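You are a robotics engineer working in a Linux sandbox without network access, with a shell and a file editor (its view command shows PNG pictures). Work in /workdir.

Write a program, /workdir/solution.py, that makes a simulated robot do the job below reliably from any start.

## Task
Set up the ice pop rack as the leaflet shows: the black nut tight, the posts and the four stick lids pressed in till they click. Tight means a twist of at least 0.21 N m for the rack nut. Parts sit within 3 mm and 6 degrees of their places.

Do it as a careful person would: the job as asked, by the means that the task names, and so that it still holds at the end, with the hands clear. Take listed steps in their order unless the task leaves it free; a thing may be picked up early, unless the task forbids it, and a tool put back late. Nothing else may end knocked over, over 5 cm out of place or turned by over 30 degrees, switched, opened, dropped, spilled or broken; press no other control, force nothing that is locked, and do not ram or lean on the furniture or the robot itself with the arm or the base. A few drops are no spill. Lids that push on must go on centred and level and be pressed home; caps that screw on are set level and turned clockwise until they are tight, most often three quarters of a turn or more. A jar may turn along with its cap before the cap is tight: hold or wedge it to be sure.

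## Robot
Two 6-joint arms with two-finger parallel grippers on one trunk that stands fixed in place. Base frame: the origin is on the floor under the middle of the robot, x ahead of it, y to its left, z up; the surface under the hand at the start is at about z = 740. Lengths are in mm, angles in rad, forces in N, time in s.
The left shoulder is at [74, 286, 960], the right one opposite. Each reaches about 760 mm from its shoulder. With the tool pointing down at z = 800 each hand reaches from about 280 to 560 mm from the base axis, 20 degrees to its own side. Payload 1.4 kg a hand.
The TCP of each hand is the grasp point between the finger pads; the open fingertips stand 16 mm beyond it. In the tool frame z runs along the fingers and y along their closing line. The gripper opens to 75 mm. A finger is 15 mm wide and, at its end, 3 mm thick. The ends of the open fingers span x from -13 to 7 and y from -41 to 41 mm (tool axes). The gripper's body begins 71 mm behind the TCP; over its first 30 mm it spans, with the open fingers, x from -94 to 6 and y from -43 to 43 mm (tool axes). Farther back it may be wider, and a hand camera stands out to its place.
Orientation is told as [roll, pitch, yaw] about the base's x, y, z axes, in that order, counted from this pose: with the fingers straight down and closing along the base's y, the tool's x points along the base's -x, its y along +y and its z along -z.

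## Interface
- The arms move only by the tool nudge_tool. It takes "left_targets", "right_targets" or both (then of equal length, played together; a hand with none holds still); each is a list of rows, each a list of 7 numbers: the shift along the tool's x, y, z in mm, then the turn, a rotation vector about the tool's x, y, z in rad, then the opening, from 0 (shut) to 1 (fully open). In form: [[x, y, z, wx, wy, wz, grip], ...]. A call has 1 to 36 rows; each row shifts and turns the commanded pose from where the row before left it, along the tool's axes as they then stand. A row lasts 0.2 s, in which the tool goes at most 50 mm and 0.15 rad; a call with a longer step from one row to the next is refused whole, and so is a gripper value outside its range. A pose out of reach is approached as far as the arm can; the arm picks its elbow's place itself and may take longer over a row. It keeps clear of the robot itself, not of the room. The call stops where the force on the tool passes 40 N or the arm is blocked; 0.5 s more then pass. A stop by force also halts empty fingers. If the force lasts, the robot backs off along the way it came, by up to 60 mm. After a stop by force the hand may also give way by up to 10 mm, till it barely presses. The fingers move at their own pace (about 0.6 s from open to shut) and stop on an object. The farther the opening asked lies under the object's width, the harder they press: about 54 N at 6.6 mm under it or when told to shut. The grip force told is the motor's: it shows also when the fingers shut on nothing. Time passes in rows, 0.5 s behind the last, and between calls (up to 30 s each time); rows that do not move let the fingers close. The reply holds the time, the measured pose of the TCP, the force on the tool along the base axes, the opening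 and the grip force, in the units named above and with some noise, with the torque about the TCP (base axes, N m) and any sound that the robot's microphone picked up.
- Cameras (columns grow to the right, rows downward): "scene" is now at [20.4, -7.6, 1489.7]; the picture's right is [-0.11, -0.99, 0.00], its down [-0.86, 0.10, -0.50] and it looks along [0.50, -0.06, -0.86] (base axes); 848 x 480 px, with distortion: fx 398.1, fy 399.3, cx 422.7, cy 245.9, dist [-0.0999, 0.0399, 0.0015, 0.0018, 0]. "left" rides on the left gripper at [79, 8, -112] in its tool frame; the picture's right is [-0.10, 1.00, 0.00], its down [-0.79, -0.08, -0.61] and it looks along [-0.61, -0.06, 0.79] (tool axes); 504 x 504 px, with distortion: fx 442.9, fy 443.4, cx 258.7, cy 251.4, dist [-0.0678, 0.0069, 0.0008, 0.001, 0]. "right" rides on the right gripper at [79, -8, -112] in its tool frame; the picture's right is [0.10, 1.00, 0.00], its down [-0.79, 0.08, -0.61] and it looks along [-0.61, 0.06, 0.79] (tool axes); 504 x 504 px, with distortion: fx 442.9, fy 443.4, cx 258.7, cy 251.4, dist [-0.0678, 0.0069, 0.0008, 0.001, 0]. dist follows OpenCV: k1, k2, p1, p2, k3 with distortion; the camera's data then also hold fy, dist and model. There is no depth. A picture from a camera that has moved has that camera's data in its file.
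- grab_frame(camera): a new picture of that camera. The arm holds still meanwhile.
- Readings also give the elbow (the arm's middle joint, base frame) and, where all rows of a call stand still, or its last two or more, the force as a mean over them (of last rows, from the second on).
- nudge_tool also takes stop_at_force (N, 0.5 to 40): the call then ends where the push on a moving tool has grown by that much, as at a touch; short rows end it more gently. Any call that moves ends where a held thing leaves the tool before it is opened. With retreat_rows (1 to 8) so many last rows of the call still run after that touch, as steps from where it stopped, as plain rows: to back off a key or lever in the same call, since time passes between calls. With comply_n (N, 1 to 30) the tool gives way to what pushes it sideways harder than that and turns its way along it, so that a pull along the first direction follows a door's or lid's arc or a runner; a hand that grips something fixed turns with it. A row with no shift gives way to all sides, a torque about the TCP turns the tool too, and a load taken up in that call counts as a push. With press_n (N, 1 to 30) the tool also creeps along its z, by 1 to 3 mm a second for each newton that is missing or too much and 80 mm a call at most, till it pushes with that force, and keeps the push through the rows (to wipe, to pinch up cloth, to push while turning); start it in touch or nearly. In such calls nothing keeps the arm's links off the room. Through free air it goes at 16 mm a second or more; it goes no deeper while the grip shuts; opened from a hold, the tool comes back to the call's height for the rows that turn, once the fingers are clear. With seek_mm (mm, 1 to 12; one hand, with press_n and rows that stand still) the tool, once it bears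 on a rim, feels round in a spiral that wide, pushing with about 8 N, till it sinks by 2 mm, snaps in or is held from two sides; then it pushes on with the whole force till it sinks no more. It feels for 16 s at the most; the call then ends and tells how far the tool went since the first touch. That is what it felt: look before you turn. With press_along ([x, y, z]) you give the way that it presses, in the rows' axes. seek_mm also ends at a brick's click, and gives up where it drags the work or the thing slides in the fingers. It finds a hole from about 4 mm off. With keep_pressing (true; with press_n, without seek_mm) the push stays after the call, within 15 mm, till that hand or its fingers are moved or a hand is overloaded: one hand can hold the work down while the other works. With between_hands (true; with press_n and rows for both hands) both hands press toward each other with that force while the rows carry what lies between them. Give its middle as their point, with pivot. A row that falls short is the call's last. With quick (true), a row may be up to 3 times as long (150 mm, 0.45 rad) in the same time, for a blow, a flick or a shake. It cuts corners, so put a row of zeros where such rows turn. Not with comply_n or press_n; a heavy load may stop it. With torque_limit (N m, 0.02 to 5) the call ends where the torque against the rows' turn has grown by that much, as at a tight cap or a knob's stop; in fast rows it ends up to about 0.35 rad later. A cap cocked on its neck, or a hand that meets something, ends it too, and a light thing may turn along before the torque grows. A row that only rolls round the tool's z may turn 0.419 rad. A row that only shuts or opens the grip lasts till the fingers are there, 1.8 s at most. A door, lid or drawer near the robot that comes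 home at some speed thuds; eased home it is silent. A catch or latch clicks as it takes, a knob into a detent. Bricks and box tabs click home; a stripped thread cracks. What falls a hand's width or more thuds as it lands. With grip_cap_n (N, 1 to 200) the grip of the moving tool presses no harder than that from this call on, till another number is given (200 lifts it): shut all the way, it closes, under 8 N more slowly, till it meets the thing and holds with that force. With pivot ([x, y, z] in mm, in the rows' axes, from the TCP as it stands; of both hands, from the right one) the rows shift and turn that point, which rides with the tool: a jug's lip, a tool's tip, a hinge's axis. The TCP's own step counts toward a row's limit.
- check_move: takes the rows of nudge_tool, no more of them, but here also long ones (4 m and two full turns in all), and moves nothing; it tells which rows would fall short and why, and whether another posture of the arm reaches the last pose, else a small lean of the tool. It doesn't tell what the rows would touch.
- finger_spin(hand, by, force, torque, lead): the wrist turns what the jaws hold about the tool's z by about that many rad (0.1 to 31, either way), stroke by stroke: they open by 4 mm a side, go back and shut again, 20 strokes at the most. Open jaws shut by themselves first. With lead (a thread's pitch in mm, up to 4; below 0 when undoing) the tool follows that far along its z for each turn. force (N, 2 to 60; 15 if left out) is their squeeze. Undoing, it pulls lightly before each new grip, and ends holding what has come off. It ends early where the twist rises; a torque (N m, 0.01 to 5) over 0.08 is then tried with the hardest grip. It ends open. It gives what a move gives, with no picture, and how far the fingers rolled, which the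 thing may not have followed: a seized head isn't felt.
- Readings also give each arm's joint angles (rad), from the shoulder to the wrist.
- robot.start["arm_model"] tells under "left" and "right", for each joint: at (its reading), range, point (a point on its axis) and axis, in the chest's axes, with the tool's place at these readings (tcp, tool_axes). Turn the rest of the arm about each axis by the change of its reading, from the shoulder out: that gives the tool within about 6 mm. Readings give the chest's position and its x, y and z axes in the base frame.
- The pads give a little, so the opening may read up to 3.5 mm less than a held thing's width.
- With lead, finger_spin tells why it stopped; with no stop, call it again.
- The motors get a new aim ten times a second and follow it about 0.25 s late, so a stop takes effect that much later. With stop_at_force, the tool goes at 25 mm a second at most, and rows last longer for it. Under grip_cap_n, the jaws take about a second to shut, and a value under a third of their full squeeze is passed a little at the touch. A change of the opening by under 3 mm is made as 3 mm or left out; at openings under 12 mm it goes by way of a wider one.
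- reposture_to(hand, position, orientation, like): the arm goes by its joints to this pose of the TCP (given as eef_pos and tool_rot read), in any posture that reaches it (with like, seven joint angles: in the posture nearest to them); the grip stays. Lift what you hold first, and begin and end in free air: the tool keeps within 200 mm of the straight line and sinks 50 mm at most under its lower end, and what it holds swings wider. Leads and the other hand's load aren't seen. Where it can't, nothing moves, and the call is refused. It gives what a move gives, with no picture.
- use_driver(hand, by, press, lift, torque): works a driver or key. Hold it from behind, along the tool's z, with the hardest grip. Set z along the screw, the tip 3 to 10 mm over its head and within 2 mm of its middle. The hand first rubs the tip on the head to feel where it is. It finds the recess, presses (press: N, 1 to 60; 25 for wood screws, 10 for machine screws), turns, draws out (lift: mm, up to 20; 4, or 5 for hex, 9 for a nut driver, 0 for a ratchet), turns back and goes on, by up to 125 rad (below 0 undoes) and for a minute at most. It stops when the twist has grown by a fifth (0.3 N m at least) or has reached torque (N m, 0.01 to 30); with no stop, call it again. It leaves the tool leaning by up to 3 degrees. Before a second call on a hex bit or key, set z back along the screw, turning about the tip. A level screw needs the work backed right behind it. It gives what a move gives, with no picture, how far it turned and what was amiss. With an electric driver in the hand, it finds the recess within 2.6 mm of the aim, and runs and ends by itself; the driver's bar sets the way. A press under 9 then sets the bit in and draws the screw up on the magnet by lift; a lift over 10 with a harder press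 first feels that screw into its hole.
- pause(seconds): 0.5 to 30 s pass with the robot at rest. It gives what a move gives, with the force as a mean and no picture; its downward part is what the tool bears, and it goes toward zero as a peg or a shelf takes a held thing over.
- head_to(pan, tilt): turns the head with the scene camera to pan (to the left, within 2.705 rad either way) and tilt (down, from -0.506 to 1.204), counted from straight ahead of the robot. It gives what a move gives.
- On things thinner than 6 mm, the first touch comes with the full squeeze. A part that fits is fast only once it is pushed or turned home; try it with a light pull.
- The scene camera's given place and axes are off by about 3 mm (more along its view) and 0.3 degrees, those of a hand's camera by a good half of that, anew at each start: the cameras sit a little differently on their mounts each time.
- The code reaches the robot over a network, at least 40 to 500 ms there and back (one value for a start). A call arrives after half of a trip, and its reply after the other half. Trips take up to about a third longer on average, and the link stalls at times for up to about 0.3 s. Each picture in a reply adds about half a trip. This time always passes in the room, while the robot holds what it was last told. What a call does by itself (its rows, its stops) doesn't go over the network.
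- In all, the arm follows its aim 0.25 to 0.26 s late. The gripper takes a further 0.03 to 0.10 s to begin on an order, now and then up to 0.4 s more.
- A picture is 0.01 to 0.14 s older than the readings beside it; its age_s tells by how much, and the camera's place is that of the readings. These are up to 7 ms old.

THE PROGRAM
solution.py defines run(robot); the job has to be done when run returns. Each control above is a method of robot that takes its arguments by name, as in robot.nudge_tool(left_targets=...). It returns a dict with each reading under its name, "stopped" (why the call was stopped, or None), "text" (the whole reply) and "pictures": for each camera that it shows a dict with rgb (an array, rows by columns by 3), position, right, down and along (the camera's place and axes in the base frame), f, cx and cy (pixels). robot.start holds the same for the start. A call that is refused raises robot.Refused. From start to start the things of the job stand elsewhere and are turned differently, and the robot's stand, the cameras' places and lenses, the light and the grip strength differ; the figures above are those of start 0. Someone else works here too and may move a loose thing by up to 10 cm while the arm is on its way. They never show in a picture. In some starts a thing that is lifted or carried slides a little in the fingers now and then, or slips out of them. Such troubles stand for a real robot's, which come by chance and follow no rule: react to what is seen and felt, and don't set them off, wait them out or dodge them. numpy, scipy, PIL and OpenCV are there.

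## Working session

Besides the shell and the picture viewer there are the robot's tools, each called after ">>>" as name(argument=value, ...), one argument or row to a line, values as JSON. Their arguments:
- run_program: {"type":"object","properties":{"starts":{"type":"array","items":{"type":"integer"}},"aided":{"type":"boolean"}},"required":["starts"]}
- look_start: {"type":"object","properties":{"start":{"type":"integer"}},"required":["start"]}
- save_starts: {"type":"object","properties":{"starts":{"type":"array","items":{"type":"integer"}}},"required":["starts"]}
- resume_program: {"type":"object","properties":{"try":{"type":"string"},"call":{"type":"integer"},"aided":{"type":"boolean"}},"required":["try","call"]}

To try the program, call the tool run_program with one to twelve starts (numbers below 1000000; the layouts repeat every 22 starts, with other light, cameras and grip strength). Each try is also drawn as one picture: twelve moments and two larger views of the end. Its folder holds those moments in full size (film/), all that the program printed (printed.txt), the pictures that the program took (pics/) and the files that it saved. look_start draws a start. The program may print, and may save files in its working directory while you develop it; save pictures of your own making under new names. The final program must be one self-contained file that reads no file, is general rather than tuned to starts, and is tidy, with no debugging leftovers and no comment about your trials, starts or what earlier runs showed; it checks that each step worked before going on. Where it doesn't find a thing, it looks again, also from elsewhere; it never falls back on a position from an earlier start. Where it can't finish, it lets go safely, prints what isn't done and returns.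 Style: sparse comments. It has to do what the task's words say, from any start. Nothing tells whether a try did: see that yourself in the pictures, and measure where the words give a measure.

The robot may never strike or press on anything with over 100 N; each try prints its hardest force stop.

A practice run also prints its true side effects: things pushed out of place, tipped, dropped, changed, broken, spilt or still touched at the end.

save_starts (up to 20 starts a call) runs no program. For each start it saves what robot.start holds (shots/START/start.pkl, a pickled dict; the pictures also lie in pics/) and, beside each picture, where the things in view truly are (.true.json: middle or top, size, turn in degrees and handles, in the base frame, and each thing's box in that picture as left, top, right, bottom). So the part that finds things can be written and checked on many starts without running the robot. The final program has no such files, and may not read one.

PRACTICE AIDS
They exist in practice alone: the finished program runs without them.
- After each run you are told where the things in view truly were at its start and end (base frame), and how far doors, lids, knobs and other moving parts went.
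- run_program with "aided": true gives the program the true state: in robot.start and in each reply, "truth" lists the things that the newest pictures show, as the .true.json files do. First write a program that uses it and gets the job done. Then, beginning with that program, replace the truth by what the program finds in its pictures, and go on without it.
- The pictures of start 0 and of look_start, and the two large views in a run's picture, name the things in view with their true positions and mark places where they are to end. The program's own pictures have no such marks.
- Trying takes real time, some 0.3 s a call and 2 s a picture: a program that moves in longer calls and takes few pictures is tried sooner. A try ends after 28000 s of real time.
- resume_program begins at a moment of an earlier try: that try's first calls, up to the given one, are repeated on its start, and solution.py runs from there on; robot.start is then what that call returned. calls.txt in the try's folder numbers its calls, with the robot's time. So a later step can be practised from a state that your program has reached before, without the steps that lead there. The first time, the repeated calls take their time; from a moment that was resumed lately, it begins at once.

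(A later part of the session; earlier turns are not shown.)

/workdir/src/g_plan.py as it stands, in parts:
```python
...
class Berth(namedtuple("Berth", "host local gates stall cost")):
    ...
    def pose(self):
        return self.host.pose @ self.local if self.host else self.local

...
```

View /tmp/m.png

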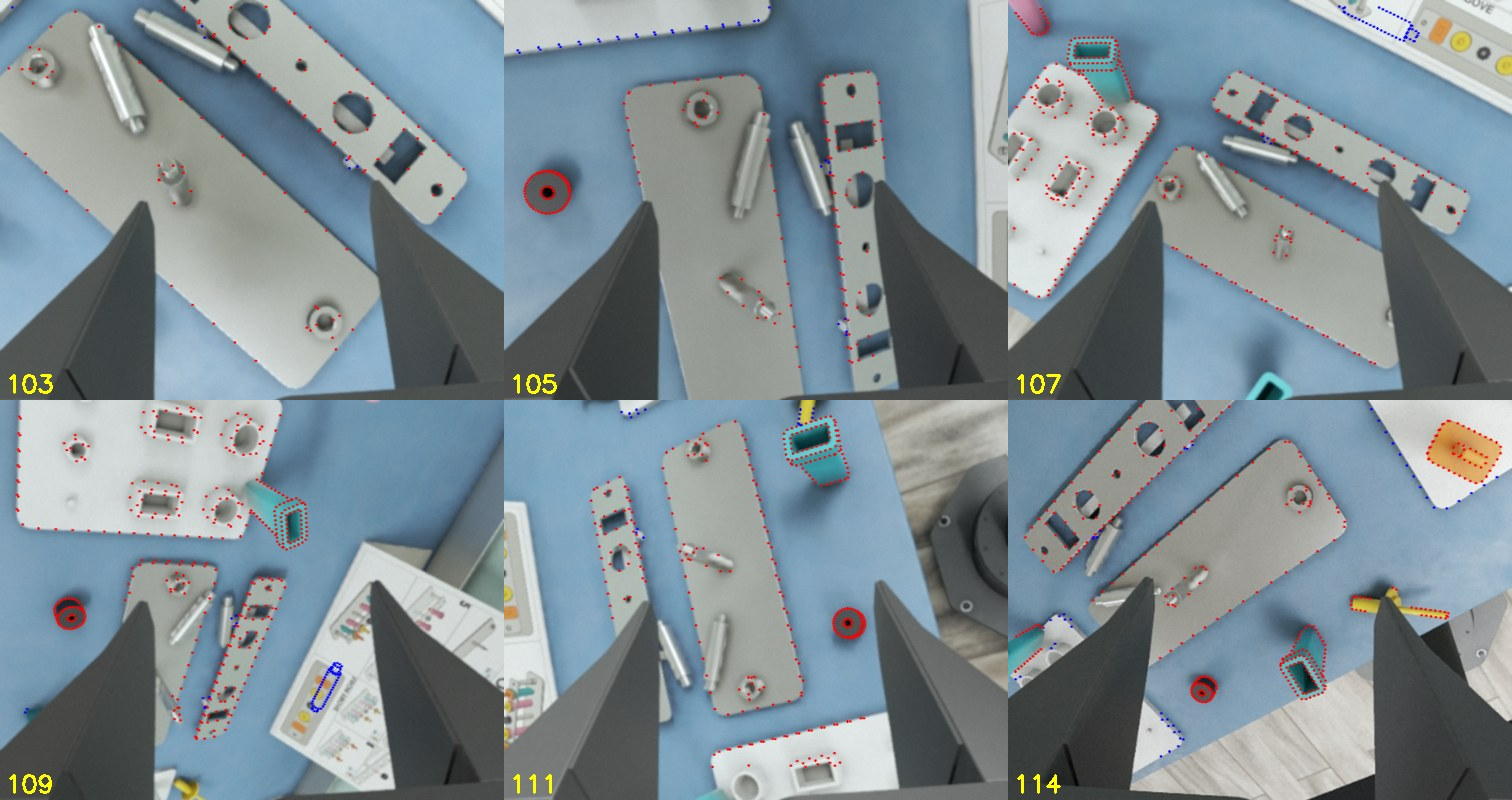

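```bash
cd /workdir; cat > dev/lg.sh <<'EOF'
# sh dev/lg.sh RUN FROM TO [lag] : compact log
awk -v a=$2 -v b=$3 '$1>=a && $1<=b' /workdir/runs/$1/log.txt | sed -E 's/  +/ /g; s/\[ /[/g; s/; the commanded pose.*//; s/stopped in row ([0-9]+) \([a-z]+ hand\):/STOP\1/; s/grip_c=200//; s/stop_a=10/s/' | if [ -z "$4" ]; then sed -E 's/lag \[[^]]*\] \[[^]]*\] //'; else cat; fi | cut -c1-${W:-170}
EOF
sh dev/lg.sh 016_start5 96 200 | grep -n "J\.\|look" | head -30; sh dev/lg.sh 016_start5 150 185 lag
```

```text
5: 99 0.0 look 0.5s post 0.74 d1.1; base 0.63 d1.9;
6: 99 0.0 J.put post[519.5 -194.7 801.3] l0 right w18 pitch10 skew0 cost0.0
7: 99 0.0 J.lower right base[520. -194.1 752.6] l0
12:104 0.0 look 0.4s base 0.62 d1.2; post 0.76 d0.3;
17:108 200.8 J.press right
27:116 212.8 J.install post
28:116 212.8 J.pick post[530.6 292.7 793. ] l0 left w18 pitch20 skew0 cost0.4
31:119 0.0 look 0.4s mold board 0.71 d1.4; round mold 0.92 d1.6; post 0.56 d1.1;
40:128 0.0 look 0.4s mold board 0.66 d0.9; post 0.57 d1.6;
41:128 0.0 J.put post[529.5 293.9 817. ] l0 left w18 pitch20 skew0 cost0.4
43:129 235.1 J.lower left base[522.6 89.1 752.5] l0
44:130 0.0 look 0.5s base 0.75 d2.3; plate 0.69 d0.2; mold board 0.80 d0.5; post 0.70 d0.1;
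51:136 243.2 J.press left
60:143 253.8 J.install plate
61:143 253.8 J.pick plate[676. -42.2 756.4] l0 right w23 pitch42 skew0 cost2.8
64:146 0.0 look 0.3s plate 0.61 d2.0;
73:155 0.0 look 0.3s plate 0.69 d2.7;
74:155 0.0 J.put plate[670.9 -45. 769.6] l2 right w23 pitch42 skew0 cost2.8
76:156 276.1 J.lower right base[520.5 -54.5 828.2] l0
78:157 0.0 look 0.6s base 0.66 d1.9; plate 0.72 d4.8;
83:162 0.0 look 0.4s base 0.64 d1.3; plate 0.62 d0.5;
90:169 0.0 look 0.4s base 0.57 d1.2; plate 0.62 d1.6;
115:194 0.0 look 0.3s base 0.56 d0.8; plate 0.61 d1.4;
150 267.7 - r 1 at [654.9 -123.8 780.7] lag [2.7 -1.9 -0.1] [-0.1 0. 0.2] F [-1.1 -0.1 -0.5] Tz -0.01 w 37.0 
151 268.6 - r 1 at [654.3 -121.7 779.4] lag [2.9 -2.4 0.1] [-0.2 0. -0.1] F [-0.7 -0.8 -0.2] Tz 0.04 w 37.0 
152 270.6 - r 6 at [669.1 -122.4 764. ] lag [1.3 -2.4 0.6] [-0.5 -0.1 -0.2] F [-1. -0.5 0.8] Tz 0.01 w 37.0 s 
153 271.7 - r 1 at [668.6 -121.5 764.1] lag [1.8 -3.4 0.6] [-0.4 -0.2 0.1] F [0.9 0.7 3.3] Tz 0.14 w 22.8  
154 273.3 - r 4 at [664.5 -124. 781.3] lag [6.5 -0.1 8.2] [0.5 -1.2 -0.2] F [2.5 1.2 -3.3] Tz -0.02 w 22.6 held [671.6 -44.2 770.1] 
155 0.0 look 0.3s plate 0.69 d2.7;
155 0.0 J.put plate[670.9 -45. 769.6] l2 right w23 pitch42 skew0 cost2.8
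156 276.1 - r 6 at [513.5 -132.1 867.3] lag [-1.5 -1.5 -0.3] [-0.7 0.6 0.8] F [-1.3 -0.6 -0.8] Tz -0.16 w 20.6 held [523.3 -53. 857.3] 
156 276.1 J.lower right base[520.5 -54.5 828.2] l0
157 0.0 regained plate [-3.8 -3. 0.1] was 0.33
157 0.0 look 0.6s base 0.66 d1.9; plate 0.72 d4.8;
158 279.6 - r 9 at [519.9 -132. 862. ] lag [2.1 -0.1 0.8] [0.6 -0.5 0.3] F [-1.5 -0.8 -1.3] Tz 0.04 w 20.6 held [515.1 -55.8 854.5] 
159 280.9 - r 3 at [519.6 -130.9 861. ] lag [6. 0.3 2.6] [0.9 -1.1 -0.4] F [-2.5 -2.1 0.5] Tz 0.04 w 20.4 held [515. -54.6 854.3] 
160 281.8 - r 1 at [522. -131. 861.4] lag [7.5 0.7 4. ] [1.1 -1.4 -0.4] F [-2.7 0.2 -0.9] Tz 0.03 w 20.4 held [518.2 -54.6 854.7] 
161 282.8 - r 1 at [525.5 -130.9 861.9] lag [5.4 1. 4.7] [0.8 -1. -0.4] F [-3.4 -1. -1.7] Tz -0.01 w 20.4 held [521.8 -54.5 855.8] 
162 0.0 look 0.4s base 0.64 d1.3; plate 0.62 d0.5;
163 284.9 - r 3 at [524.3 -129.1 860. ] lag [4.6 -1. 0. ] [-0. -0.4 -0.4] F [-0.6 -0.4 3.2] Tz 0.09 w 20.4 held [521. -52.4 854.6] 
164 286.2 - r 3 at [524.9 -129.3 857. ] lag [2.8 -2.8 -1.3] [-0.8 -0.1 -0.4] F [-2.3 -1. 3.8] Tz 0.07 w 20.5 held [521.7 -52.5 851.3] 
165 287.6 - r 3 at [524.8 -128.8 856.9] lag [1.1 -5.1 -2.4] [-1.2 -0.1 -0.4] F [-2.6 -1.5 4.6] Tz 0.10 w 20.4 held [521.6 -52.1 850.9] 
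166 288.5 - r 1 at [524.8 -129.2 856.9] lag [-0.7 -7.1 -3.5] [-1.6 0.1 -0.4] F [-0.4 -0.8 6. ] Tz 0.05 w 20.4 held [521.7 -52.5 850.8] 
167 290.0 - r 5 at [525.2 -129.6 857.4] lag [0. 0. 0.] [0. 0. 0.] F [-1.1 -0.6 2.5] Tz -0.02 w 20.4 held [522.1 -52.8 851.7] s STOP4 the force on the tool changed by as m
168 291.4 - r 3 at [525.9 -131.6 857. ] lag [-1.4 -5. -3.1] [-1.5 0.3 -0.3] F [-1.5 1.4 7.6] Tz 0.00 w 20.4 held [523. -54.9 851.1] 
169 0.0 look 0.4s base 0.57 d1.2; plate 0.62 d1.6;
170 293.4 - r 3 at [525.5 -129.5 857. ] lag [-3.7 -6.6 -4.6] [-2.2 0.5 -0.3] F [-1.3 -0.8 6.2] Tz 0.08 w 20.4 held [522.9 -52.3 851.8] 
171 294.8 - r 3 at [524.9 -129. 857.1] lag [-5.4 -8.6 -6.3] [-2.7 0.9 -0.2] F [0.5 0.6 7.8] Tz 0.07 w 20.4 held [522.5 -51.7 851.5] 
172 295.7 - r 1 at [524.8 -129.5 856.7] lag [-7.1 -10.1 -7.6] [-3. 1.8 -0.2] F [-0.3 1.1 10.7] Tz 0.08 w 20.4 held [522.4 -52.3 850.7] 
173 297.1 - r 3 at [524.8 -130.3 856.2] lag [-8.7 -10.8 -8.2] [-3. 2. -0.1] F [-2.4 -0.3 8.1] Tz 0.07 w 20.4 held [522.4 -53.1 850. ] 
174 298.6 - r 5 at [525.5 -129.7 857.3] lag [0. 0. 0.] [0. 0. 0.] F [-2.9 -0.8 2.3] Tz 0.01 w 20.4 held [523.1 -52.4 851.5] s STOP4 the force on the tool changed by as mu
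175 300.4 - r 5 at [525. -130.9 856.9] lag [-8.2 -9.6 -7.9] [-2.7 1.8 0. ] F [0.9 0.1 6.5] Tz 0.00 w 20.4 held [522.8 -53.7 850.7] 
176 301.7 - r 3 at [524.9 -131.4 856.5] lag [-11.2 -10. -9. ] [-2.8 2.6 1. ] F [0.1 2. 10.4] Tz -0.14 w 20.4 held [522.4 -54.2 850.2] 
177 303.1 - r 3 at [524.2 -132.4 855.9] lag [-13.6 -9.5 -9.3] [-2.8 2.8 1.2] F [-1.1 1.8 8. ] Tz -0.18 w 20.4 held [520.7 -55.2 849.8] 
178 304.0 - r 1 at [523.9 -132.4 855.9] lag [-15.7 -9.1 -9.9] [-2.9 3.3 1.2] F [1.7 3. 10.8] Tz -0.21 w 20.4 held [520.3 -55.2 849.8] 
179 304.9 - r 1 at [523.7 -131.8 855.8] lag [-17.5 -9.2 -10.2] [-3. 3.9 1.3] F [0.1 0.9 7.2] Tz -0.11 w 20.4 held [520.1 -54.7 849.7] 
180 306.6 - r 5 at [524.1 -129.4 857.3] lag [0. 0. 0.] [0. 0. 0.] F [-2.9 -0.8 3.8] Tz -0.04 w 20.4 held [520.2 -52.2 851.2] s STOP5 the force on the tool changed by as m
181 308.6 - r 6 at [522. -129.9 856.3] lag [-15.3 -8.8 -9.2] [-2.7 3.3 1. ] F [2.5 0.6 10.2] Tz -0.04 w 20.4 held [517.7 -52.8 849.8] 
182 309.9 - r 3 at [522.4 -133. 856. ] lag [-14.5 -8.8 -9.6] [-2.6 3.5 -0.2] F [0.3 1.1 7.4] Tz -0.02 w 20.4 held [518.9 -55.9 849.6] 
183 311.3 - r 3 at [522.1 -133.2 855.6] lag [-13.3 -8.7 -9.8] [-2.5 3.6 -1. ] F [0.2 0.2 10.2] Tz 0.13 w 20.4 held [519.1 -56. 849.3] 
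184 312.7 - r 3 at [521.2 -132.5 855.2] lag [-11.2 -9.3 -9.4] [-2.5 2.9 -1. ] F [-1. -0.8 9.3] Tz 0.12 w 20.4 held [519.2 -55.3 849. ] 
185 314.0 - r 3 at [521.2 -132.6 855. ] lag [-9.1 -9.9 -8.9] [-2.5 2. -1. ] F [-1.9 -1.6 9.4] Tz 0.12 w 20.4 held [519.3 -55.3 848.8] 
```

```bash
cd /workdir; wc -l src/*; ls dev runs
```

```text
  178 src/a_geometry.py
  246 src/b_shapes.py
  204 src/c_arm.py
  106 src/d_space.py
  258 src/e_view.py
  411 src/f_world.py
  236 src/g_plan.py
  462 src/h_job.py
 2101 total
dev:
a.png
armfit.py
b.png
ba.py
ba2.py
build.sh
c1.py
c2.py
cal2.py
cal3.py
cal4.py
cal5.py
caldata.pkl
calfix.py
ed.py
edges0.pkl
edges10.pkl
exp1.py
exp2.py
exp3.py
exp4.py
exp5.py
exp6.py
g1.py
g2.py
geo.py
h.py
held.py
kin.py
kin0.py
lg.sh
m1.py
m2.py
m3.py
mk.sh
mont.py
mot0.py
o0.txt
o1.txt
p1.py
p2.py
p3.py
p4.py
par.sh
px0.pkl
px10.pkl
q1.py
q2.py
q3.py
sh1.py
sh2.py
sh3.py
sv.py
t.py
tail.py
truth.py
v1.py
v10.py
v2.py
v3.py
v4.py
v5.py
v6.py
v7.py
v8.py
v9.py
vis0.py
w0.pkl
w1.pkl
w10.pkl
w11.pkl
w12.pkl
w13.pkl
w14.pkl
w15.pkl
w16.pkl
w17.pkl
w18.pkl
w19.pkl
w2.pkl
w3.pkl
w4.pkl
w5.pkl
w6.pkl
w7.pkl
w8.pkl
w9.pkl
x5.py
x_look.py
x_nut.py

runs:
002_start1
003_start0
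004_start0
005_start0
006_start0
006_start1
007_start0
008_start0
009_start0
009_start1
010_start0
010_start1
010_start10
010_start11
010_start2
010_start3
010_start4
010_start5
010_start6
010_start7
010_start8
010_start9
011_start12
011_start13
011_start14
011_start15
011_start16
011_start17
011_start18
011_start19
012_start0
012_start1
012_start2
012_start3
013_start0
013_start1
013_start2
013_start3
014_start1
015_start1
016_start10
016_start11
016_start4
016_start5
016_start6
016_start7
016_start8
016_start9
```

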